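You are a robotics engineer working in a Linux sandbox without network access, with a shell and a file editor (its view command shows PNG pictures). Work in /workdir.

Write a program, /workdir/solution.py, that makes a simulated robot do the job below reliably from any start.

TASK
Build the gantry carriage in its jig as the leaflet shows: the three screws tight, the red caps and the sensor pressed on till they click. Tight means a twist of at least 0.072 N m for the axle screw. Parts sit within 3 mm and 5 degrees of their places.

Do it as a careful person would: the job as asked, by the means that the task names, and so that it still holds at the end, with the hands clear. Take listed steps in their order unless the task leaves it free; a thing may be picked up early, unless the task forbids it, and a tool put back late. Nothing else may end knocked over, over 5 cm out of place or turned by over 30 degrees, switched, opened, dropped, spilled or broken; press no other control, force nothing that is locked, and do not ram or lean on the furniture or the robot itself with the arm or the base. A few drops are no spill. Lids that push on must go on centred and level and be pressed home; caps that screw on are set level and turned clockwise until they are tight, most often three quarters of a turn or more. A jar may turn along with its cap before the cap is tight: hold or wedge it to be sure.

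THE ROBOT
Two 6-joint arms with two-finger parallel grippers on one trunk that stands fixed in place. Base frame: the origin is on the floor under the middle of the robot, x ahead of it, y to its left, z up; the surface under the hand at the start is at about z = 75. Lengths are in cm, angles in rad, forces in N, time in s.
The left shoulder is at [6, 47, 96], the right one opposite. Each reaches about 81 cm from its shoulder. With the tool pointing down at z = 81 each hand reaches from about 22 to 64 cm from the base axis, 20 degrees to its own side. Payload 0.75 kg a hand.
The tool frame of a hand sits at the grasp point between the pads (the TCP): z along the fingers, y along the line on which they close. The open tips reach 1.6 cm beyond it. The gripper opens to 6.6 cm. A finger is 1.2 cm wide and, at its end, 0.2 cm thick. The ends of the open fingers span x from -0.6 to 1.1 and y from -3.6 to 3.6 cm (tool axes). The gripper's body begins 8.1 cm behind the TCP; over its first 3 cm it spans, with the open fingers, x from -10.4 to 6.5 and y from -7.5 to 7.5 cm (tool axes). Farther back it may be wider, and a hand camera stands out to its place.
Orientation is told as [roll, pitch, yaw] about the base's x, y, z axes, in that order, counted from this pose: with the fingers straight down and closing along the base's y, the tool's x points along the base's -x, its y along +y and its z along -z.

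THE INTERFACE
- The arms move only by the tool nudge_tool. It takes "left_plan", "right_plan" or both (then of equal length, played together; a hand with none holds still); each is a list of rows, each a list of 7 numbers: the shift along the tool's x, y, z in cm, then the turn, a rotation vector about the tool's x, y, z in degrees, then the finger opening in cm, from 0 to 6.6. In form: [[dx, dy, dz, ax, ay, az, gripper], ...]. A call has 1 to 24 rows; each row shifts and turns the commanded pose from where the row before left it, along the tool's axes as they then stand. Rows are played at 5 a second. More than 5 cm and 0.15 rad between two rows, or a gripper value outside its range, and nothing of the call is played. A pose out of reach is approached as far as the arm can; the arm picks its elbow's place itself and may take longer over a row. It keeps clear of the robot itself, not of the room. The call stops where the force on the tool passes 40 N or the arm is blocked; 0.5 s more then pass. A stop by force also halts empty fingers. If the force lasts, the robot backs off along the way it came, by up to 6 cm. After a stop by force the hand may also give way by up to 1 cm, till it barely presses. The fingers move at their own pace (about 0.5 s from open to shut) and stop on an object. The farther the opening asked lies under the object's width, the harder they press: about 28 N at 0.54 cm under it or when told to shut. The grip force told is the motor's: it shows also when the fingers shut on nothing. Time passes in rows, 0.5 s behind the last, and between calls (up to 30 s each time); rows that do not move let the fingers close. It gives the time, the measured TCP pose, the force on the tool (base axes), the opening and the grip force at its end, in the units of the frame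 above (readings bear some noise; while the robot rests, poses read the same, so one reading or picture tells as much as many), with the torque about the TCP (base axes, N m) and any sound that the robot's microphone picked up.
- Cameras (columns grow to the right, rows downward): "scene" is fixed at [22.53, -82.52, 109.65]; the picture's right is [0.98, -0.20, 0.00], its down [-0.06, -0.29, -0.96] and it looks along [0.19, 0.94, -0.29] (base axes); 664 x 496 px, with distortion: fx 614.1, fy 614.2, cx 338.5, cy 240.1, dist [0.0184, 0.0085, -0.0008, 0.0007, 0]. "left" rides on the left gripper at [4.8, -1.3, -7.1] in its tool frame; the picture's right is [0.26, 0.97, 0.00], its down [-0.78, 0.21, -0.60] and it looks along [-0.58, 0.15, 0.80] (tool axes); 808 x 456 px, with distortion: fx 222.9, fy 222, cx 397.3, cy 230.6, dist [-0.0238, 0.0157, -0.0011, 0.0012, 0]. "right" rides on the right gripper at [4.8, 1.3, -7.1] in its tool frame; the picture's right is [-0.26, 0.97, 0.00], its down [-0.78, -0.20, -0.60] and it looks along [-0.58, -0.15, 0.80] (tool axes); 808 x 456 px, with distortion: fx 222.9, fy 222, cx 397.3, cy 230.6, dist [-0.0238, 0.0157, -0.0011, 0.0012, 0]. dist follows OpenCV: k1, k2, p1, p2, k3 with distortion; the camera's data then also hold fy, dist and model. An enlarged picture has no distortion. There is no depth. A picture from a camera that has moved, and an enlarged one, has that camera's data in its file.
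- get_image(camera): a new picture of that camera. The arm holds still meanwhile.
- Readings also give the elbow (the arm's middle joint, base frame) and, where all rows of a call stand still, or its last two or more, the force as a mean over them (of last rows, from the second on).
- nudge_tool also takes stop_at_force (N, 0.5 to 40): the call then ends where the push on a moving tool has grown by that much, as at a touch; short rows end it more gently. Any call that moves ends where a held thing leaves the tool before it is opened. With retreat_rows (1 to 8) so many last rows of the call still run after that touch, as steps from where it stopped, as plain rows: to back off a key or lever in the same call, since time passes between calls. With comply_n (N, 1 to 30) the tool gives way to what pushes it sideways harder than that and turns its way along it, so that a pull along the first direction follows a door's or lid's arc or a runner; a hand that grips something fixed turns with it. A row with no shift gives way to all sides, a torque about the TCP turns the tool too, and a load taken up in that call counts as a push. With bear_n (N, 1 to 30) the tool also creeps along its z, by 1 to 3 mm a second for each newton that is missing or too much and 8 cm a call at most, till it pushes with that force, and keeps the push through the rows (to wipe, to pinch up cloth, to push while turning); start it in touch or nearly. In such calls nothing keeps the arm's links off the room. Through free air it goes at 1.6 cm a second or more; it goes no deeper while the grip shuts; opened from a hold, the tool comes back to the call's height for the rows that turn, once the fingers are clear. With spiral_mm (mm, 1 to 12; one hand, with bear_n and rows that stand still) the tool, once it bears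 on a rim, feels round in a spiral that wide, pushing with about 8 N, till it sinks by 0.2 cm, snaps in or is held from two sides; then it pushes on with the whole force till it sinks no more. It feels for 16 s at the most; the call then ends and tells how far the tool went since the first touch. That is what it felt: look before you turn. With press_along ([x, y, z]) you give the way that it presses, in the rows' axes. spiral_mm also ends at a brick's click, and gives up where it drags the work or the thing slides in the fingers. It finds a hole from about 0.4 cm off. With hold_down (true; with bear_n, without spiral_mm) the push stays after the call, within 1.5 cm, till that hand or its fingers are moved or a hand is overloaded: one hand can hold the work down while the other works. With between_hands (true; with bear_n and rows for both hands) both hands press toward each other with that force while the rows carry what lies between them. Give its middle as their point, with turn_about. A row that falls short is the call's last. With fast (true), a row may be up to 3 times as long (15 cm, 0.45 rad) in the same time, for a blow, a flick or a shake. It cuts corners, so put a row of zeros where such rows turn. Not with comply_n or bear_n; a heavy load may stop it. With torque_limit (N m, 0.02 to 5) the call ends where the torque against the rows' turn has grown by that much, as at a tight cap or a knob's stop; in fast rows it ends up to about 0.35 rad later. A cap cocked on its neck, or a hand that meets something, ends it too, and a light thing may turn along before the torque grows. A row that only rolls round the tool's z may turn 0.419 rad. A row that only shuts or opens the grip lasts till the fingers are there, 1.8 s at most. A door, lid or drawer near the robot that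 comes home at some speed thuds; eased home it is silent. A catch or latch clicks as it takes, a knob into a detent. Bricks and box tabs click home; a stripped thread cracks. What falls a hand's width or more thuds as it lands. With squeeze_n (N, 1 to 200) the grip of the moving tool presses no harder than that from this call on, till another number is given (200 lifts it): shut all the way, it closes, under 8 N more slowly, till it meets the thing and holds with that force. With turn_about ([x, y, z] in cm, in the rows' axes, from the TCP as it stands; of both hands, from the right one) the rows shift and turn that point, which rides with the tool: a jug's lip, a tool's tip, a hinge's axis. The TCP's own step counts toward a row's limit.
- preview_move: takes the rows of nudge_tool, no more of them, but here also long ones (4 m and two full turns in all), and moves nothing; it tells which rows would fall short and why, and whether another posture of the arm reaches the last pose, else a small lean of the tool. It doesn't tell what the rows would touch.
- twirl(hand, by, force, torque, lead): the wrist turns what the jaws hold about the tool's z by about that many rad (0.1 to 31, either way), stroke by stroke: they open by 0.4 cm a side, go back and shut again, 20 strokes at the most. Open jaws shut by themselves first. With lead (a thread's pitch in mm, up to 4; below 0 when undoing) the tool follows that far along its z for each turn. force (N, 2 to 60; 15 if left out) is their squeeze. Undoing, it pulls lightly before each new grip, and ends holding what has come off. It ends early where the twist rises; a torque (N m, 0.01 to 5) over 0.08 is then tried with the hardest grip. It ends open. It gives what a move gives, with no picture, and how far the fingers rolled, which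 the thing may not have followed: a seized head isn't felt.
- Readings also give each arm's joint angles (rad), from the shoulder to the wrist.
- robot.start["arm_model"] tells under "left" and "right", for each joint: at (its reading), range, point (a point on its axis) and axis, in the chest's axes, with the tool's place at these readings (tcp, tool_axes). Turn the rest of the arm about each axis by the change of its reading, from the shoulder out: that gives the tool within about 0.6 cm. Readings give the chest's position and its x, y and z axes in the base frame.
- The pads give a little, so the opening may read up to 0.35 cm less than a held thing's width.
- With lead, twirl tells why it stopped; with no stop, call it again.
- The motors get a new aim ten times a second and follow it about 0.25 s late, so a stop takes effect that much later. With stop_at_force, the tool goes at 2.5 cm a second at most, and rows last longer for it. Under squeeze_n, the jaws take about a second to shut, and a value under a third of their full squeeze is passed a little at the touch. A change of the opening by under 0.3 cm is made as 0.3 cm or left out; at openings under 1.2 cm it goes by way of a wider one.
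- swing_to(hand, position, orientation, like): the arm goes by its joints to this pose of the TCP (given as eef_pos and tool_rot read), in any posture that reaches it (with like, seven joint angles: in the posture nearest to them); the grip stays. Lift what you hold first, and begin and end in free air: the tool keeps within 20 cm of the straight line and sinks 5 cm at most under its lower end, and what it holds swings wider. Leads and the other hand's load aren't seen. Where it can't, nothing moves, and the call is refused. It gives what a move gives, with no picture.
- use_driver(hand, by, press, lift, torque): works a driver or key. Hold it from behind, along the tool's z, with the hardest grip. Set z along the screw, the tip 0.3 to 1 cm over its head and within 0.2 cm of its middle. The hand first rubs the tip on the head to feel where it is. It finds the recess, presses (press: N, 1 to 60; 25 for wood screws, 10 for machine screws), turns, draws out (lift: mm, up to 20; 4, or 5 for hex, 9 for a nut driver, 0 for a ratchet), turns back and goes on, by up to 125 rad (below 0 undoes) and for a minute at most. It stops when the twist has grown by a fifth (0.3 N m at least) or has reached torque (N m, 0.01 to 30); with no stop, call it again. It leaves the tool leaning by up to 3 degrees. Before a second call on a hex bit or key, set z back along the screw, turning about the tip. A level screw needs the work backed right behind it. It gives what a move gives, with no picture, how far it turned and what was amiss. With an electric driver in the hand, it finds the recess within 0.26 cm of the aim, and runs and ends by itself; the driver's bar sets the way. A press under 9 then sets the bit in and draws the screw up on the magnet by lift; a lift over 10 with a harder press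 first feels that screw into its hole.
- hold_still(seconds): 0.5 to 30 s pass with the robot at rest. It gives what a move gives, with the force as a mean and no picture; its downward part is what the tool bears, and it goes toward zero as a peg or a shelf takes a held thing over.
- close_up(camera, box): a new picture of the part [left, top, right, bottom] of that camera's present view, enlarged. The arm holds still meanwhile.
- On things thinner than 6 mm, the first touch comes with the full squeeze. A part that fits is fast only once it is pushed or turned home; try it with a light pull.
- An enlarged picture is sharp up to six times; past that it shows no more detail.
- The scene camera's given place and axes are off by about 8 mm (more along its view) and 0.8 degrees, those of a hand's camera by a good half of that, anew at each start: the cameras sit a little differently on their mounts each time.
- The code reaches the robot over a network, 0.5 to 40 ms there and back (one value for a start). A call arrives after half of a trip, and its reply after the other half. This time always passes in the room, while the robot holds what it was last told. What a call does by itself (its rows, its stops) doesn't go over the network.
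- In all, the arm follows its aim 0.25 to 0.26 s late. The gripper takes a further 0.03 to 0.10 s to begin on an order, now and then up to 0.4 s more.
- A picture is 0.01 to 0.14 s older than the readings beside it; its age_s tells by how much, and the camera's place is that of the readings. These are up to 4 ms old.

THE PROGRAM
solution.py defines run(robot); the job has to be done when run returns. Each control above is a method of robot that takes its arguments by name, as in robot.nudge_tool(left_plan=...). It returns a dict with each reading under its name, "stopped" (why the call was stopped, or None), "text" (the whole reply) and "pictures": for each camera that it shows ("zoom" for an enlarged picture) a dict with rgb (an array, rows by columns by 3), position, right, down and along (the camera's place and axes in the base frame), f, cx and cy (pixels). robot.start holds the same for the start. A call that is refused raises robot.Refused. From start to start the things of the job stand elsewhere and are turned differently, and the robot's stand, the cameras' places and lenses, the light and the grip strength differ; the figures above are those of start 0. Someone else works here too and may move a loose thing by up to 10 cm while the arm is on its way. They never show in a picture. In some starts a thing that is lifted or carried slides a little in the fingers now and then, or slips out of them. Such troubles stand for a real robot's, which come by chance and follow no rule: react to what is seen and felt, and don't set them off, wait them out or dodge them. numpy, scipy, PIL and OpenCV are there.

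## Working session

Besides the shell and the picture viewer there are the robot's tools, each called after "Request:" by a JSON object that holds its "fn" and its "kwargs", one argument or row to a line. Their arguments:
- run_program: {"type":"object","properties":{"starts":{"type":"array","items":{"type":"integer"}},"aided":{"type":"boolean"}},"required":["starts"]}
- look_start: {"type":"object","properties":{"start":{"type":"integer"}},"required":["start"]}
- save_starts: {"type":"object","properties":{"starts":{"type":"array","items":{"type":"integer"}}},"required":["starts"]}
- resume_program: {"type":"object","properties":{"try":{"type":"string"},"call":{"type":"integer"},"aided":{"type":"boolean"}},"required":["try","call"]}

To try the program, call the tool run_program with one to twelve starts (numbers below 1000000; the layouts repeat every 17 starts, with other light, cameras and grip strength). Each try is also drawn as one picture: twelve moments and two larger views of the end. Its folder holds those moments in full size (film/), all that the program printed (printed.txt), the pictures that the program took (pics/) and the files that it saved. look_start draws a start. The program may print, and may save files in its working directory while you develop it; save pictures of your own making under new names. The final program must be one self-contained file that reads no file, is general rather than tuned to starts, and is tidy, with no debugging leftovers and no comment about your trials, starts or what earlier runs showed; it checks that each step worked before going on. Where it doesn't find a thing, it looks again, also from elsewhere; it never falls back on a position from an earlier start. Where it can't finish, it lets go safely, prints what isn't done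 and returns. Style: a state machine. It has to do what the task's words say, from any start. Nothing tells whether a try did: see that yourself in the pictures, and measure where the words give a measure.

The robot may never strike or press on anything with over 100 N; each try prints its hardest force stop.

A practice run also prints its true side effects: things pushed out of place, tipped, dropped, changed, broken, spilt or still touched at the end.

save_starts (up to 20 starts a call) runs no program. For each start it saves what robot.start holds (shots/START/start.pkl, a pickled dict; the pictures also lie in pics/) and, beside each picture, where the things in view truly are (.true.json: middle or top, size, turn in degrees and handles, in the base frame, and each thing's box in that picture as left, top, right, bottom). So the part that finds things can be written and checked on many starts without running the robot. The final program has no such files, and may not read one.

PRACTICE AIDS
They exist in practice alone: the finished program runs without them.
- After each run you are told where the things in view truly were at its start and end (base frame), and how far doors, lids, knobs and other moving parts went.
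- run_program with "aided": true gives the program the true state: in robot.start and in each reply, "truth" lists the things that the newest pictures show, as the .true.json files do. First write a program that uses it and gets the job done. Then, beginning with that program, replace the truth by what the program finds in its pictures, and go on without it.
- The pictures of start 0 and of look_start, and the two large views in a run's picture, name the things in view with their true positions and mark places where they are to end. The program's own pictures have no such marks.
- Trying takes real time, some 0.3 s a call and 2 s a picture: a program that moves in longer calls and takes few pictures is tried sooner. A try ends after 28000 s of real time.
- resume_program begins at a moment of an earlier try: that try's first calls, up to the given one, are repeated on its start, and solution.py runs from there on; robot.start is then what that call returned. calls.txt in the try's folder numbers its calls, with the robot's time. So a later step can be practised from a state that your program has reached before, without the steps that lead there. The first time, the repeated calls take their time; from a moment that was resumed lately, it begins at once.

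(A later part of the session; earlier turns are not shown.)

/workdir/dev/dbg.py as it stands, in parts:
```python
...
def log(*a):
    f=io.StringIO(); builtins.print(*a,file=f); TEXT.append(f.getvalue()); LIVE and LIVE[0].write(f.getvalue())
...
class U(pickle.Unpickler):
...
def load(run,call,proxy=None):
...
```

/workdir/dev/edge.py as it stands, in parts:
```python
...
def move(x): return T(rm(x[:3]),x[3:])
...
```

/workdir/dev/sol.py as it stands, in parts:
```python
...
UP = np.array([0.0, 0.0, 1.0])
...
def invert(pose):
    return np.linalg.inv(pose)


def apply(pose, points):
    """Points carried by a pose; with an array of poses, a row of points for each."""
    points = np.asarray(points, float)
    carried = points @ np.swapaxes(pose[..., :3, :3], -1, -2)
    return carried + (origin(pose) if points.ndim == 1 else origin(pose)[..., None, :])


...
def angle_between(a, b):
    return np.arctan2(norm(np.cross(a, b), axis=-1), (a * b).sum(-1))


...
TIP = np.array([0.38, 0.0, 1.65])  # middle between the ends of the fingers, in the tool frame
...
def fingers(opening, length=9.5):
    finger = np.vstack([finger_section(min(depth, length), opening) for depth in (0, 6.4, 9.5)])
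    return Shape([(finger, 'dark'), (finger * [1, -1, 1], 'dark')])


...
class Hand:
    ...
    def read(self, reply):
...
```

View /workdir/v/b.png

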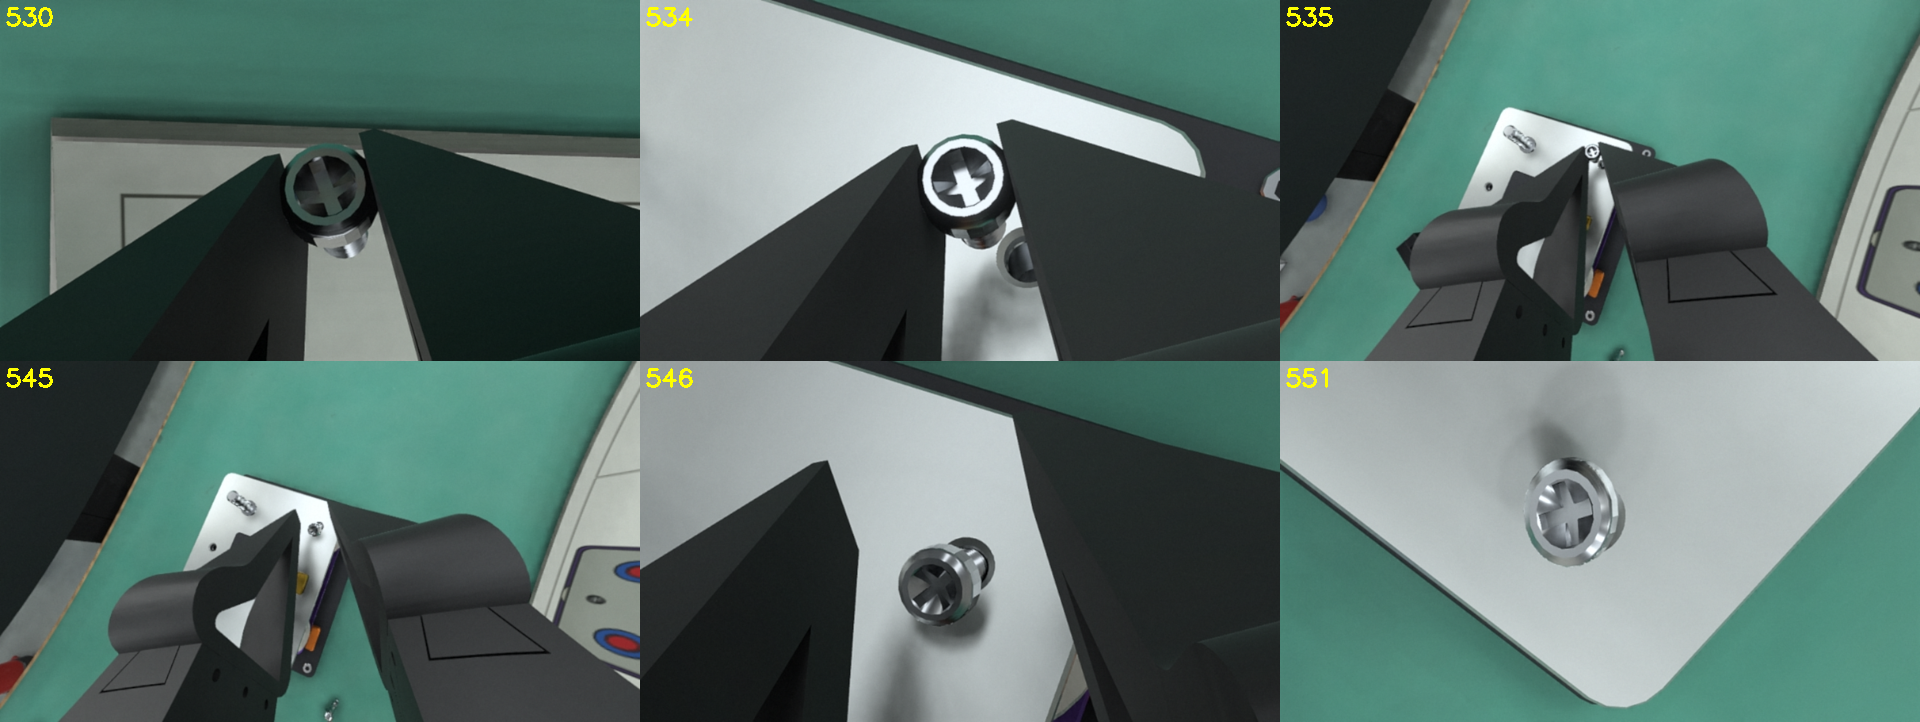

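```bash
cd /workdir/dev; cat > t96.py <<'E'
from dbg import *
import glob,re
rows=[]
for f in sorted(sum((glob.glob('/workdir/runs/%s_start*/log.txt'%p) for p in sys.argv[1:]),[])):
    run=f.split('/')[3]; L=open(f).read().splitlines(); mv=None; marks=None
    for i,l in enumerate(L):
        if l.startswith('    move '): mv=l
        if l.startswith('FIT call') and mv and 'screw' in mv:
            call=int(l.split()[2]); marks=marks or pickle.load(open(f'/workdir/runs/{run}/marks.pkl','rb'))
            u=U(io.BytesIO(zlib.decompress(marks[call]))); u.proxy=None; A=u.load()
            ih=A.in_hand; held=[x for x in L[i:i+9] if x.startswith('    held')]
            if not held: continue
            v=[float(t) for t in re.findall(r'-?\d+\.\d*',held[0])]
            R=Rotation.from_rotvec(np.radians(v[4:7])).as_matrix(); n=ih.copy(); n[:3,:3]=R@ih[:3,:3]; n[:3,3]+=np.array(v[1:4])/10; ih=n
            clear=apply(invert(ih),fingers(0.85).points)[:,2].min()-0.6
            g=A.move.grasp.pose; t=np.degrees(angle_between((A.move.source@g)[:3,2],-UP)); off=(apply(invert(g),[0,0,1.34])-TIP)[0]*np.sign(g[2,0])
            h=apply(ih,[0,0,1.34])-TIP; h[0]*=np.sign(g[2,0])
            rows.append((t,np.degrees(angle_between(g[:3,2],-UP)),10*off,10*clear,10*h[0],-10*h[2],g[2,0]>0))
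R=np.array(rows)
for key in sorted({(round(r[0]),round(r[1]),round(r[2],1)) for r in R}):
    S=R[[(round(r[0]),round(r[1]),round(r[2],1))==key for r in R]]
    print(key,len(S),'camtop',int(S[:,6].sum()),'clear',S[:,3].mean().round(1),S[:,3].std().round(1),'across',S[:,4].mean().round(1),S[:,4].std().round(1),'depth',S[:,5].mean().round(1),S[:,5].std().round(1), 'min',S[:,5].min().round(1))
print(len(R),np.percentile(R[:,3],(0,5,25,50,75,95,100)))
E
python3 t96.py 064 068 070
```

```text
(23, 55, np.float64(-1.6)) 2 camtop 2 clear 3.1 0.4 across -2.2 0.6 depth 2.9 0.0 min 2.9
(23, 55, np.float64(-0.0)) 15 camtop 15 clear 0.9 0.8 across -0.0 0.8 depth 3.8 0.4 min 3.3
(23, 55, np.float64(1.6)) 2 camtop 1 clear 1.6 1.6 across 0.5 0.8 depth 2.2 2.0 min 0.2
(28, 50, np.float64(-1.6)) 1 camtop 1 clear 3.9 0.0 across -2.4 0.0 depth 2.1 0.0 min 2.1
(28, 50, np.float64(0.0)) 16 camtop 16 clear 0.9 1.0 across 0.3 1.0 depth 3.5 0.6 min 1.9
(28, 50, np.float64(1.6)) 3 camtop 3 clear -0.2 1.1 across 1.1 0.9 depth 4.0 0.7 min 3.1
(33, 45, np.float64(-1.6)) 1 camtop 0 clear 1.8 0.0 across 0.3 0.0 depth 2.4 0.0 min 2.4
(33, 45, np.float64(0.0)) 27 camtop 27 clear 1.0 0.8 across 0.5 0.7 depth 3.2 0.5 min 2.5
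(33, 45, np.float64(1.6)) 2 camtop 2 clear -0.3 0.2 across 1.5 0.0 depth 4.2 0.0 min 4.2
(38, 40, np.float64(-0.0)) 20 camtop 19 clear 1.0 1.2 across 1.0 0.8 depth 3.0 1.1 min -0.8
(43, 35, np.float64(-0.0)) 12 camtop 10 clear 1.6 0.7 across 0.9 0.5 depth 2.7 0.6 min 1.9
(43, 35, np.float64(1.6)) 1 camtop 0 clear 0.6 0.0 across 1.5 0.0 depth 3.4 0.0 min 3.4
(48, 30, np.float64(0.0)) 6 camtop 6 clear 2.0 1.1 across 1.0 0.9 depth 2.5 0.9 min 0.9
108 [-1.2  -0.61  0.32  1.07  1.84  3.08  3.93]
```

```bash
cd /workdir/dev; cat >> t96.py <<'E'
print(R[R[:,6]==0].round(1)); T=R[R[:,6]==1]; print(np.percentile(T[:,5],(0,2,10,50,90,100)),np.percentile(T[:,4],(0,2,10,50,90,100)))
E
python3 t96.py 061 063 064 068 070 | tail -16; cat src/80_survey.py | sed -n 1,85p
```

```text
(33, 45, np.float64(1.6)) 2 camtop 2 clear -0.3 0.2 across 1.5 0.0 depth 4.2 0.0 min 4.2
(38, 40, np.float64(-0.0)) 27 camtop 26 clear 1.5 1.5 across 0.6 1.1 depth 2.8 1.2 min -0.8
(43, 35, np.float64(-0.0)) 18 camtop 15 clear 2.2 1.1 across 0.5 0.8 depth 2.3 0.8 min 0.6
(43, 35, np.float64(1.6)) 1 camtop 0 clear 0.6 0.0 across 1.5 0.0 depth 3.4 0.0 min 3.4
(48, 30, np.float64(0.0)) 9 camtop 9 clear 2.3 1.1 across 0.9 0.8 depth 2.3 0.8 min 0.9
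165 [-1.2  -0.43  0.48  1.3   2.34  3.84  4.96]
[[42.9 35.  -0.   4.6 -1.3  0.6  0. ]
 [23.  55.   0.   3.3  0.2 -0.6  0. ]
 [23.  55.  -1.6  3.9 -1.2  0.8  0. ]
 [42.9 35.  -0.   1.8  0.7  2.6  0. ]
 [33.  45.  -1.6  1.8  0.3  2.4  0. ]
 [43.  35.   1.6  0.6  1.5  3.4  0. ]
 [38.  40.   0.   3.9  1.  -0.8  0. ]
 [43.  35.  -0.   1.1  1.5  2.9  0. ]
 [23.  55.   1.6  3.2 -0.3  0.2  0. ]]
[0.43 1.35 2.09 3.22 4.13 4.75] [-3.12 -2.31 -1.31  0.27  1.48  2.4 ]
# ----------------------------------------------------------------------------------------- survey

SURVEY_HEIGHT = BENCH_TOP + 26
WORK_MIDDLE = np.array([42.0, 0.0, BENCH_TOP])
# A view is given by the swing of the lean away from the arm's line, that lean and the hand's spin, in degrees.
JIG_VIEWS = ((0, 20, 0), (30, 25, -70), (-30, 25, 70), (0, 35, 150))
BENCH_VIEWS = (((34, 38), (0, 0, 0)), ((58, 38), (0, 20, 0)), ((40, 26), (0, 10, 60)), ((30, 10), (0, 15, 0)),
               ((46, 6), (0, 20, 0)), ((58, 8), (0, 30, 0)), ((56, 22), (0, 30, -60)), ((68, 20), (0, 25, 90)),
               ((66, 36), (0, 12, 90)), ((64, -2), (0, 32, 90)), ((40, 24), (0, 0, 90)), ((26, 30), (0, 0, 90)))


def overlooking(hand, point, height, view):
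    """A posture at this height of the tool, with the point in the camera's free view."""
    swing, lean, spin = deg(view)
    attitude = pointing(heading(point - hand.arm.shoulder) + hand.side * swing, lean) @ turn(2, hand.side * spin)
    sight, eye = apply(attitude, [-0.12, 0, 1]), origin(attitude @ hand.mount())
    return hand.arm.solve(moved_to(attitude, point - eye - sight * (point[2] - height - eye[2]) / sight[2]))


def parked(hand):
    return hand.arm.solve(shift([29, 45 * hand.side, SURVEY_HEIGHT + 2]) @ pointing(0))


def glide(hand, posture):
    """Goes to a posture above everything on the bench and comes to rest; tells whether it is in reach."""
    if not np.isfinite(hand.arm.strain(posture)):
        return False
    hand.follow([posture])
    hand.rest()
    return True


def sight_fingers(hand, calibration):
    """Finds the hand's own fingers, first in the whole picture and then in an enlarged one."""
    hand.set_fingers(4.0)
    shape, picture = fingers(hand.opening), hand.look()
    rough = picture.best_match(shape, picture.tool @ shift(np.outer(np.linspace(-1.2, 1.2, 7), UP)), spread(0.7, 0.5),
                               slide=35, reach=6)
    picture = hand.zoom(apply(rough.pose, fingers(4.0, 2.5).points))
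    guesses = shift(np.outer((0, -0.04, 0.04), apply(rough.pose, TIP) - origin(picture.camera))) @ rough.pose
    match = picture.best_match(shape, guesses, spread(0.7, 0.4), slide=30, reach=40)
    if match.score > 0.9:
        calibration.add(picture, match, of_jig=False)


def calibrate(hands):
    """Calibrates both hands and returns the jig's pose."""
    calibration = Calibration(hands)
    for hand in hands:
        hand.anchor(max(SURVEY_HEIGHT + 1 - origin(hand.pose)[2], 0))
        glide(hand, parked(hand))
    for hand in hands:
        for place, view in BENCH_VIEWS:
            sight_fingers(hand, calibration)
            if calibration.count(hand, of_jig=False):
                break
            glide(hand, overlooking(hand, np.r_[place[0], place[1] * hand.side, BENCH_TOP], SURVEY_HEIGHT, view))
        hand.grip = 0.0
        for attempt, view in enumerate(2 * JIG_VIEWS):
            found = calibration.jig is not None
            middle = origin(calibration.jig) if found else WORK_MIDDLE + [0, 4 * attempt * hand.side, 0]
            if glide(hand, overlooking(hand, middle, SURVEY_HEIGHT, view)):
                picture = hand.zoom(middle + lathe([(13, 0), (13, 4)])) if found else hand.look()
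                if match := spot_jig(picture, BENCH_TOP):
                    calibration.add(picture, match)
            if calibration.count(hand, of_jig=True) >= len(JIG_VIEWS):
                break
        glide(hand, parked(hand))
        if calibration.count(hand, of_jig=True) < 2 or not calibration.count(hand, of_jig=False):
            raise Trouble(f'the {hand.name} hand could not be calibrated on the jig')
    calibration.solve()
    return calibration


def survey(hands, bench, offset=(0, 0), sweep=None):
    """Scans the whole bench. The hands begin and end parked."""
    for hand in hands:
        hand.grip = 0.0
        for place, view in BENCH_VIEWS:
            point = np.r_[np.add(place, offset) * (1, hand.side), bench.level]
            if glide(hand, overlooking(hand, point, SURVEY_HEIGHT, view)):
                bench.scan(hand, sweep)
        glide(hand, parked(hand))
```

```bash
cd /workdir; cmp solution.py dev/final_079.py && echo same; wc -l solution.py; ls dev/src; ls | tail -30
```

```text
same
2382 solution.py
10_geometry.py
20_shapes.py
25_kinds.py
30_pictures.py
40_hand.py
50_calibration.py
60_bench.py
65_room.py
70_plan.py
80_survey.py
85_steps.py
90_assembly.py
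dev
pics
runs
shots
solution.py
start0
v
```

```bash
cd /workdir/dev; wc -l src/*; sed -n 1,420p src/90_assembly.py
```

```text
   189 src/10_geometry.py
   187 src/20_shapes.py
   101 src/25_kinds.py
   296 src/30_pictures.py
   219 src/40_hand.py
    62 src/50_calibration.py
   183 src/60_bench.py
    99 src/65_room.py
   211 src/70_plan.py
    85 src/80_survey.py
    73 src/85_steps.py
   718 src/90_assembly.py
  2423 total
# ---------------------------------------------------------------------------------- state machine

class Assembly:
    """Each state has a method of its name, which does its work, checks it and returns the next state."""
    # How often a state may be entered for one step of the leaflet, and in all, before the job is given up.
    PATIENCE = {State.PREPARE: 3, State.SEARCH: 4, State.PLAN: 40, State.PRESS: 4, State.SHIFT_PLATE: 6,
                State.TAKE_DRIVER: 6, State.LIFT_DRIVER: 8, State.AIM_DRIVER: 10, State.RETURN_DRIVER: 4,
                State.RECOVER: 20}
    TOTAL_PATIENCE = {State.RECOVER: 80, State.HOOK: 8}

    def __init__(self, robot):
        self.robot = robot
        self.hands = [Hand(robot, 'left'), Hand(robot, 'right')]
        self.steps = list(leaflet())
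        self.state, self.visits, self.all_visits = State.PREPARE, Counter(), Counter()
        self.step, self.hand = self.steps[0], self.hands[0]
        self.bench = self.move = self.hooking = self.part = self.trouble = None
        self.posts = self.plate = None  # the poses of the jig and the plate as the working hand last saw them
        self.in_hand = None  # the held part's pose in the tool frame

    def advance(self):
        for visits, patience in ((self.visits, self.PATIENCE), (self.all_visits, self.TOTAL_PATIENCE)):
            visits[self.state] += 1
            if visits[self.state] > patience.get(self.state, np.inf):
                self.state = State.FINISH
        try:
            self.state = getattr(self, self.state.name.lower())()
        except (Trouble, self.robot.Refused, ValueError, cv2.error) as trouble:
            isinstance(trouble, (ValueError, cv2.error)) and print(__import__('traceback').format_exc()[-700:])  # DEV
            print(f'{self.step.name}: {trouble}')
            self.trouble = trouble
            self.state = State.DONE if self.state is State.FINISH else State.RECOVER

    # .................................................................................... moving

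    @property
    def laid_plate(self):
        return next(part for part in self.bench.parts if part.kind is PLATE and part.fitted)

    @property
    def support(self):
        """The shape and pose of what the present step's part goes onto."""
        return (PLATE_SHAPE, self.laid_plate.pose) if self.step.on_plate else (JIG, self.bench.jig)

    def travel(self, hand, posture):
        """Takes a hand to a posture, with the other one out of its way."""
        for other in self.hands:
            if other is not hand and abs(other.posture - parked(other)).max() > 0.1:
                self.go(other, parked(other))
        self.go(hand, posture)

    def go(self, hand, posture):
        held = self.part if self.in_hand is not None and hand is self.hand else None
        surface = gripper_cloud(hand, max(hand.grip, hand.opening))
        if held:
            surface = np.vstack([surface, cloud(apply(self.in_hand, held.kind.shape.surface), 0.5, 0.4)])
        relief = Relief(self.bench, held)
        if not np.isfinite(posture).all() or relief.room(hand, posture[None], surface) < -0.65 - BRUSH:
            raise NoWay(f'the {hand.name} hand cannot get there')
        way, stride = relief.route(hand, posture, surface)
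        print('      way', origin(hand.arm.pose(way)).round().tolist(), stride)  # DEV
        hand.follow(way, stride=stride)
        hand.rest()

    def has_room(self, tool):
        """Whether the working hand can take this pose without touching anything."""
        hand, posture = self.hand, self.hand.arm.solve(tool)
        if not np.isfinite(hand.arm.strain(posture)):
            return False
        surface = gripper_cloud(hand, hand.opening, tight=True)
        print('    room', Relief(self.bench, self.part).room(hand, posture[None], surface))  # DEV
        return Relief(self.bench, self.part).room(hand, posture[None], surface)[0] > -0.1

    def holds_part(self):
        return self.in_hand is not None and not self.hand.grip and self.move.grasp.holds(self.hand.opening)

    def doubt_part(self, factor):
        """Notes that the move has failed, and forgets its part when little credit is left."""
        part = self.move.part
        part.failed_grasps.append(self.move.source @ self.move.grasp.pose)
        part.credit *= factor
        if part.credit < 0.3 and part in self.bench.loose():
            self.bench.parts.remove(part)

    def grip_part(self, pose):
        """Shuts the fingers on the part, which lies at this pose."""
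        hand, grasp = self.hand, self.move.grasp
        hand.set_fingers(0.0)
        print('    gripped', hand.opening, 10 * hand.miss(pose @ grasp.pose, TIP)[3:])  # DEV
        if not grasp.holds(hand.opening) or (self.part.kind is SCREW and RIM_ONLY[0] < hand.opening < RIM_ONLY[1]):
            raise Trouble(f'the {self.part.kind.name} was not gripped')
        in_hand = invert(hand.pose) @ pose
        self.in_hand = shift([0, -apply(in_hand, apply(grasp.pose, TIP))[1], 0]) @ in_hand

    def let_go(self):
        self.part.pose = self.hand.pose @ self.in_hand
        self.hand.set_fingers(self.move.grasp.width + GAP)
        self.in_hand = None

    def graze(self):
        """Lowers the fingertips onto the mat beside a low part. Where they touch tells how far off the part is."""
        hand, move = self.hand, self.move
        sight = self.part.middle - origin(hand.pose @ hand.mount())
        tool = move.source @ move.grasp.pose
        lean = tool[:3, 2] * (1, 1, 0)
        tool = shift(lean * max(norm(lean) - 0.3, 0)) @ tool  # leaning fingers have to reach further round the part
        tool = lifted(tool, apply(move.source, self.part.kind.shape.points)[:, 2].min()
                      - apply(tool, fingers(hand.grip, 0.3).points)[:, 2].min())
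        hand.settle(lifted(tool, 0.5), across=0.12, height=0.2, tries=3)
        felt = hand.sink(tool, TIP, 0.6)
        print('    felt %.2f' % felt, 10 * hand.miss(tool, TIP)[3:])  # DEV
        if felt > 0.5:
            raise Trouble('the fingertips are held up above the mat')
        slide = shift(sight * np.clip(felt, -0.6, 0.4) / sight[2])
        move.source, tool = slide @ move.source, slide @ tool
        hand.settle(lifted(tool, 0.2), across=0.1, height=0.15, tries=4, push=0)
        hand.step_towards(lifted(tool, -0.05), push=1 + 8 * abs(tool[2, 1]))
        if hand.miss(tool, TIP)[5] < -0.15:
            hand.sink(tool, TIP, 0)

    def draw_bit(self):
        """Draws the bit straight out of the recess, turning it back within its play so that it does not bind."""
        hand, driver = self.hand, self.hand.pose @ self.in_hand
        for angle in heading(driver[:3, 0]) + deg(np.arange(3, 13, 3)):
            hand.rest()
            tool = shift(origin(driver)) @ turn(2, angle) @ invert(self.in_hand)
            hand.follow(hand.arm.solve(lifted(tool, np.array([0, 0, 0.5, 1.0, 1.6, 2.2]))), push=0)
            print('    drawn', -hand.miss(tool, TIP)[5], hand.force)  # DEV
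            if hand.miss(tool, TIP)[5] < -1.2:
                return hand.rest()
        raise Trouble('the bit sticks in the screw')

    def lower_driver(self, tool):
        """Lowers the driver, whose tip is in the hole of its stand, until the tool is at this pose. Lets go of it."""
        hand = self.hand
        hand.follow(hand.arm.solve(lifted(tool, np.linspace(-hand.miss(tool, TIP)[5], 0.5, 7)[1:])), push=0)
        any(hand.wobble_towards(tool, TIP, radius, rows=7) < 0.2 for radius in (0.02, 0.1, 0.15))
        if hand.miss(tool, TIP)[5] < -1.5:
            raise Trouble('the driver sticks in its stand')
        self.release_driver()

    def release_driver(self):
        """Opens the fingers and draws the hand straight back from the driver."""
        hand = self.hand
        hand.payload, hand.grip, self.in_hand, self.move = 0.0, Hand.OPEN, None, None
        self.bench.parts = [part for part in self.bench.parts if part.kind is not DRIVER]
        hand.rest()
        hand.follow(hand.arm.solve(hand.pose @ shift(np.outer((-1.5, -3, -5, -7), UP))))
        hand.rest()

    # ................................................................................... looking

    def sight(self, picture, shape, pose):
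        """Where the jig or the plate, which is thought to be at this pose, shows in a picture."""
        if self.in_hand is not None:
            self.part.pose = self.hand.pose @ self.in_hand
        options = dict(sigma=spread(0.5, 0.6), screens=self.bench.screens(picture, shape), reach=6)
        match = picture.match(shape, pose, slide=12, **options)
        if match.score < 0.8:
            guesses = [match.pose, *shift(np.vstack([circle(0.35, 0, corners=6), circle(0.7, 0, corners=8)])) @ pose]
            match = picture.best_match(shape, guesses, **options)
        print('    support %.2f' % match.score, 10 * origin(invert(pose) @ match.pose), np.degrees(to_twist(invert(pose) @ match.pose)[:3]))  # DEV
        if match.score < 0.6:
            raise Trouble('the carriage cannot be made out')
        return match.pose

    def sight_support(self):
        return self.sight(self.hand.look(), *self.support)

    def look_over_posts(self):
        """A picture from just above where the plate is laid."""
        self.travel(self.hand, self.hand.arm.solve(lifted(self.move.target @ self.move.grasp.pose, HOVER)))
        return self.hand.look()

    def sight_part(self, seen_before=False):
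        """Looks closely at the part to be moved; tells whether it lies as the move assumes."""
        bench, move, part, kind = self.bench, self.move, self.part, self.part.kind
        picture = self.hand.zoom(part.middle + lathe([(kind.radius + 0.8, z) for z in (-0.8, 0.8)]))
        match = bench.locate(picture, kind, [move.source], 1.0)
        print('    located %.2f' % match.score, 10 * (origin(match.pose) - origin(move.source)))  # DEV
        if len(kind.tips) > 1 and match.score < 0.9:
            place = np.r_[apply(match.pose, kind.middle)[:2], bench.level]
            other = bench.locate(picture, kind, kind.guesses(place, 0), 0.5)
            if (other.score > max(match.score + 0.04, kind.least_score)
                    and angle_between(other.pose[:3, 2], match.pose[:3, 2]) > deg(20)):
                print('    lies otherwise %.2f %.2f' % (other.score, match.score))  # DEV
                part.pose = kind.settled(other.pose, bench.level)
                return False
        if match.score < kind.least_score - 0.07:
            if not seen_before:
                self.doubt_part(0.6)
                bench.scan(self.hand)
            return seen_before
        turned = norm(to_twist(match.pose @ invert(move.source))[:3])
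        move.source, part.pose = match.pose, kind.settled(match.pose, bench.level)
        return turned < deg(12)

    def sight_held(self, fresh=False):
        """Measures how the part sits between the fingers. An earlier measure stands unless the part has slid."""
        hand, kind = self.hand, self.part.kind
        if not self.holds_part():
            raise Trouble(f'the {kind.name} has slipped out of the fingers')
        picture = hand.zoom(apply(hand.pose @ self.in_hand, kind.middle + 1.6 * (kind.shape.points - kind.middle)))
        pivot, scale = picture.tool @ shift(apply(self.in_hand @ self.move.grasp.pose, TIP)), picture.focal[0] / 10
        options = dict(screens=picture.screens(0.08), pivot=pivot, reach=int(0.07 * scale) + 3)
        crosswise = np.cross(self.in_hand[:3, 2], [0, 1, 0])
        sways, slips, sigma = (0,), np.zeros((1, 3)), spread((1, 6, 1), (0.2, 0.04, 0.08))
        if kind is SCREW:
            sways, slips, sigma = (0, -10, 10), np.outer((0, -0.1, 0.1), (1, 0, 0)), spread(6, (0.2, 0.04, 0.08))
        elif kind is PLATE:
            slips, sigma = np.outer((0, -0.5, 0.5, 1.0), UP), spread((1, 6, 1), (0.4, 0.04, 0.4))
        guesses = [pivot @ from_twist(np.r_[deg(sway * crosswise + [0, pitch, 0]), slip]) @ invert(pivot)
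                   @ picture.tool @ self.in_hand for pitch in (0, -10, 10) for sway in sways for slip in slips]
        near = picture.best_match(kind.close_shape, guesses, sigma, **options)
        slid = picture.best_match(kind.close_shape, guesses[::len(sways)], sigma, slide=int(0.35 * scale), **options)
        match = max(near, slid, key=lambda match: match.score)
        print('    held %.2f' % match.score, 10 * (origin(invert(picture.tool) @ match.pose) - origin(self.in_hand)), np.degrees(to_twist(invert(picture.tool) @ match.pose @ invert(self.in_hand))[:3]))  # DEV
        if not fresh and kind is not PLATE:
            unmoved = picture.match(kind.close_shape, guesses[0], spread(0.1, 0.005), **options)
            print('    unmoved %.2f' % unmoved.score)  # DEV
            if unmoved.score > max(match.score - 0.12, 0.45):
                return
        if match.score < {PLATE: 0.7, SCREW: 0.55, ROUND_SPACER: 0.4}.get(kind, 0.5):
            raise Trouble(f'the {kind.name} does not sit between the fingers')
        self.in_hand = invert(picture.tool) @ match.pose

    def sight_screw(self, picture, screens):
        """The match of the present step's screw in its hole, loose or run down."""
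        loose = self.plate @ self.step.place
        guesses = lifted(loose, -np.linspace(0, SCREW_TRAVEL, 4))
        match = picture.best_match(SCREW_SHAPE, guesses, spread(1, (0.08, 0.08, 0.2)),
                                   screens=[*screens, (PLATE_SHAPE, self.plate, 0)], reach=8, slide=10)
        print('    head %.2f' % match.score, origin(invert(loose) @ match.pose))  # DEV
        return match

    @staticmethod
    def sight_driver(picture, guess, sigma, screens=()):
        match = picture.best_match(DRIVER_SHAPE, lifted(guess, np.array([0, -0.7, 0.7])), sigma, slide=20, reach=8,
                                   screens=[*picture.screens(), *screens], pivot=guess @ shift(DRIVER_GRIP * UP))
        print('    driver %.2f' % match.score, 10 * origin(invert(guess) @ match.pose), np.degrees(to_twist(invert(guess) @ match.pose)[:3]))  # DEV
        if match.score < 0.7:
            raise Trouble('the electric driver cannot be made out')
        return match.pose

    def sight_standing_driver(self):
        stand = self.bench.jig @ STAND_PLACE
        return self.sight_driver(self.hand.look(), stand @ DRIVER_PLACE, spread((1.5, 1.5, 10), 1.0),
                                 [(STAND_BLOCK, stand, 0.1)])

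    def sight_held_driver(self):
        """Measures how the driver sits between the fingers. Returns the picture."""
        if not self.holds_part():
            raise Trouble('the electric driver has slipped out of the fingers')
        picture = self.hand.look()
        self.in_hand = invert(picture.tool) @ self.sight_driver(picture, picture.tool @ self.in_hand,
                                                                spread((0.5, 3, 0.5), (0.5, 0.05, 0.7)))
        return picture

    # .................................................................................... states

    def prepare(self):
        """Calibrates the hands and surveys the bench."""
        self.bench = None
        bench = Bench(calibrate(self.hands).jig)
        survey(self.hands, bench)
        self.bench = bench
        print('parts', [len(self.bench.loose(kind)) for kind in KINDS])  # DEV
        return State.NEXT_STEP

    def next_step(self):
        if not self.steps:
            return State.FINISH
        self.step = self.steps[0]
        if self.in_hand is None:
            self.move = None
        return self.step.begins

    def search(self):
        """Surveys the bench again, each time from other places."""
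        for hand in self.hands:
            self.go(hand, parked(hand))
        if self.visits[State.SEARCH] == 3:
            self.bench.parts = [part for part in self.bench.parts if part.fitted]
        offset = turn(2, 2.4 * self.all_visits[State.SEARCH])[:2, 0] * 4
        survey(self.hands, self.bench, offset, sweep=(2.4, 7.5)[self.visits[State.SEARCH] % 2])
        print('parts', [len(self.bench.loose(kind)) for kind in KINDS])  # DEV
        return State.NEXT_STEP

    def begin(self, move):
        """Takes up a planned move and returns its first state."""
        if move.purpose is Purpose.HOOK:
            print('    move HOOK', move.part.kind.name, '%.1f' % move.cost, origin(move.source), origin(move.target))  # DEV
            self.steps[:0], self.hooking = (TAKING_DRIVER, HOOKING, RETURNING_DRIVER), move
            return State.NEXT_STEP
        self.move, self.hand, self.part = move, move.hand, move.part
        self.hand.grip = move.grasp.width + GAP
        print('    move', self.hand.name, move.part.kind.name, move.purpose.name, 'rough' * move.grasp.rough, '%.1f' % move.cost, origin(move.source), origin(move.target), 'tilts', [round(np.degrees(angle_between((p @ move.grasp.pose)[:3, 2], -UP))) for p in (move.source, move.target)])  # DEV
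        return State.SIGHT_POSTS if move.purpose is Purpose.FIT and move.part.kind is PLATE else State.APPROACH

    def clear(self):
        """Sees that all parts are there, and takes those from their places that would be hard to pick in their turn."""
        placings = [step for step in self.steps if step.begins is State.PLAN]
        wanted = Counter(step.kind for step in placings)
        if self.visits[State.SEARCH] < 2 and any(len(self.bench.loose(kind)) < wanted[kind] for kind in KINDS):
            return State.SEARCH
        built = [(step.kind.shape, lifted(self.bench.jig, POST_TOP * step.on_plate) @ step.place) for step in placings]
        for kind in KINDS if self.visits[State.CLEAR] < 16 else ():
            turns = [k for k, step in enumerate(placings) if step.kind is kind]
            later = {step.kind for step in placings[turns[0]:]}
            gone = [part for part in self.bench.loose() if part.kind not in later]
            for part in self.bench.loose(kind)[:wanted[kind]]:
                relief = Relief(self.bench, part, *gone, to_come=built[:turns[-1]])
                if picking_costs(self.hands, relief, part, kind).min() > AWKWARD:
                    move = plan_freeing(self.hands, self.bench, part)
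                    if np.isfinite(move.cost):
                        return self.begin(move)
        return State.STEP_DONE

    def plan(self):
        """Chooses among the surest parts: one that can be fitted at once, else by way of other places."""
        if self.step.kind is SCREW and self.visits[State.FIT] >= 2:  # the plate may have shifted on the posts
            self.laid_plate.fitted = False
            self.steps.insert(0, LAYING_PLATE)
            return State.NEXT_STEP
        seat = self.support[1] @ self.step.place
        wanted = sum(step.kind is self.step.kind and step.begins is State.PLAN for step in self.steps)
        fitting = partial(plan_move, seat=seat, lead_in=self.step.lead_in)
        for planner, limit in ((partial(fitting, relays=False), RELAY_COST + 2),
                               (partial(fitting, relays=True), np.inf), (plan_freeing, np.inf)):
            moves = [move for part in self.bench.loose(self.step.kind)[:wanted]
                     if (move := planner(self.hands, self.bench, part)).cost < limit]
            if moves:
                return self.begin(min(moves, key=lambda move: move.cost))
        print('    no move for', [part.middle for part in self.bench.loose(self.step.kind)])  # DEV
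        return State.SEARCH

    def sight_posts(self):
        """Sees where the jig is from the posture in which the plate will be laid, for the plate will hide it."""
        self.posts = self.sight(self.look_over_posts(), JIG, self.bench.jig)
        return State.APPROACH

    def approach(self):
        """Brings the open hand over the part and sees that it still lies as planned."""
        hand, move = self.hand, self.move
        self.travel(hand, hand.arm.solve(lifted(move.source @ move.grasp.pose, HOVER)))
        planned = self.part.middle
        self.bench.scan(hand)
        move.source = shift(self.part.middle - planned) @ move.source
        if self.part not in self.bench.parts or not self.sight_part():
            return State.NEXT_STEP
        hand.settle(lifted(move.source @ move.grasp.pose, 1.3), across=0.2, height=0.3)
        if self.part.kind is SCREW:
            hand.rest()
            if not self.sight_part(seen_before=True):
                return State.NEXT_STEP
        return State.PICK

    def pick(self):
        """Grips and lifts the part, and sees that it has come along."""
        hand, move = self.hand, self.move
        if self.part.kind is SCREW or move.grasp.rough:
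            self.graze()
        else:
            hand.step_towards(lifted(move.source @ move.grasp.pose, 0.5))
            hand.settle(move.source @ move.grasp.pose, across=0.1, height=0.1, tries=4, push=0)
        self.grip_part(move.source)
        hand.rise(HOVER)
        hand.rest()
        if not move.grasp.rough:
            self.sight_held(fresh=True)
        elif not self.holds_part():
            raise Trouble(f'the {self.part.kind.name} has slipped out of the fingers')
        if move.purpose is Purpose.RELAY:
            return State.SET_DOWN
        return State.LAY_PLATE if self.part.kind is PLATE else State.FIT

    def put_down(self, tool):
        """Lowers the held part onto the bench, where the tool has about this pose, and lets go."""
        self.hand.sink(tool, TIP, 0.8)
        self.hand.rest()
        self.let_go()
        self.part.pose = self.part.kind.settled(self.part.pose, self.bench.level)
        self.hand.rise(HOVER)

    def set_down(self):
        """Sets the part down on the bench, from where it is picked anew."""
        hand, tool = self.hand, self.move.target @ self.move.grasp.pose
        self.travel(hand, hand.arm.solve(lifted(tool, HOVER)))
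        hand.step_towards(lifted(tool, 1.5 if self.part.kind is PLATE else 0.9), push=0)
        self.put_down(tool)
        return State.NEXT_STEP

    def feel_in(self, tool):
        """Lowers the held part onto its post or into its hole until the tool is at this pose; tells whether it went."""
        hand, point, lead_in = self.hand, origin(self.in_hand), self.step.lead_in
        hand.settle(lifted(tool, lead_in + 0.25), point, across=0.12, height=0.12, tries=3)
        for depth in (0.45, 1.0):
            if depth < lead_in and hand.wobble_towards(lifted(tool, lead_in - depth), point, 0.1) > depth / 2:
                return False
        if self.part.kind.clicks:
            hand.wobble_towards(tool, point, 0.05)
            return True
        if self.part.kind is SCREW:
            return self.ease_screw_in(tool)
        return any(hand.wobble_towards(lifted(tool, -0.2), point, radius) < 0.45 for radius in (0.05, 0.12, 0.2))

    def ease_screw_in(self, tool):
        """Takes a screw as deep as the fingertips can go over the plate, and leaves it there free of strain."""
        hand, point = self.hand, origin(self.in_hand)
        lowest = max(PLATE_TOP - apply(invert(self.in_hand), fingers(hand.opening).points)[:, 2].min(), -0.15)
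        print('    lowest %.2f' % lowest)  # DEV
        if not any(hand.wobble_towards(lifted(tool, lowest), point, radius) < 0.25 - min(lowest, 0)
                   for radius in (0.05, 0.12)):
            return False
        hand.settle(lifted(tool, lowest + 0.12), point, across=0.06, height=0.08, tries=4, push=0)
        hand.rest()
        return True

    def fit(self):
        """Puts the held part in its place, aiming anew whenever it is held up."""
```

```bash
cd /workdir/dev; cat src/85_steps.py
```

```text
# ---------------------------------------------------------------------------------------- leaflet

class State(Enum):
    PREPARE = auto()
    NEXT_STEP = auto()
    SEARCH = auto()
    CLEAR = auto()
    PLAN = auto()
    SIGHT_POSTS = auto()
    APPROACH = auto()
    PICK = auto()
    SET_DOWN = auto()
    FIT = auto()
    PRESS = auto()
    INSPECT = auto()
    LOOK_AGAIN = auto()
    LAY_PLATE = auto()
    INSPECT_PLATE = auto()
    SHIFT_PLATE = auto()
    TAKE_DRIVER = auto()
    LIFT_DRIVER = auto()
    AIM_DRIVER = auto()
    DRIVE = auto()
    HOOK = auto()
    RETURN_DRIVER = auto()
    STEP_DONE = auto()
    RECOVER = auto()
    RECOVER_DRIVER = auto()
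    FINISH = auto()
    DONE = auto()


@dataclass
class Step:
    """A step of the job, the state it begins in and the place of its part on the jig or on the plate."""
    name: str
    begins: State
    kind: Kind = None
    place: np.ndarray = None
    lead_in: float = 0.0  # how far above its place the part engages
    on_plate: bool = False


LAYING_PLATE = Step(PLATE.name, State.PLAN, PLATE, shift(POST_TOP * UP))
TAKING_DRIVER = Step('taking the electric driver', State.TAKE_DRIVER, DRIVER)
HOOKING = Step('drawing a part into the open', State.HOOK, DRIVER)
RETURNING_DRIVER = Step('putting the electric driver back', State.RETURN_DRIVER, DRIVER)


def leaflet():
    posts = list(zip(('rear left', 'rear right', 'front'), POSTS))
    pins = list(zip(('left', 'right'), PINS))
    spacers = (ROUND_SPACER, ROUND_SPACER, HEX_SPACER)
    yield Step('laying the parts ready', State.CLEAR)
    for layer, kinds, z in (('lower ', spacers, 1.4), ('', (WHEEL,) * 3, 2.4), ('upper ', spacers, 3.5)):
        for (name, post), kind in zip(posts, kinds):
            yield Step(f'{layer}{kind.name} on the {name} post', State.PLAN, kind, shift([*post, z]) @ turn(2, deg(30)),
                       POST_TOP - z)
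    yield LAYING_PLATE
    for name, post in posts:
        yield Step(f'{SCREW.name} in the {name} post', State.PLAN, SCREW, shift([*post, 0]), PLATE_TOP, True)
    yield TAKING_DRIVER
    for name, post in posts:
        yield Step(f'tightening the {name} screw', State.AIM_DRIVER, DRIVER, shift([*post, 0]), on_plate=True)
    yield RETURNING_DRIVER
    for name, pin in pins:
        yield Step(f'{IDLER.name} on the {name} pin', State.PLAN, IDLER, shift([*pin, PIN_FOOT]), PIN_TOP - PIN_FOOT,
                   True)
    yield Step(SENSOR.name, State.PLAN, SENSOR, shift([*STUD, PLATE_TOP]), STUD_TOP - PLATE_TOP, True)
    for name, pin in pins:
        yield Step(f'{CAP.name} on the {name} pin', State.PLAN, CAP, shift([*pin, 2.3]), PIN_TOP - 2.3, True)
```

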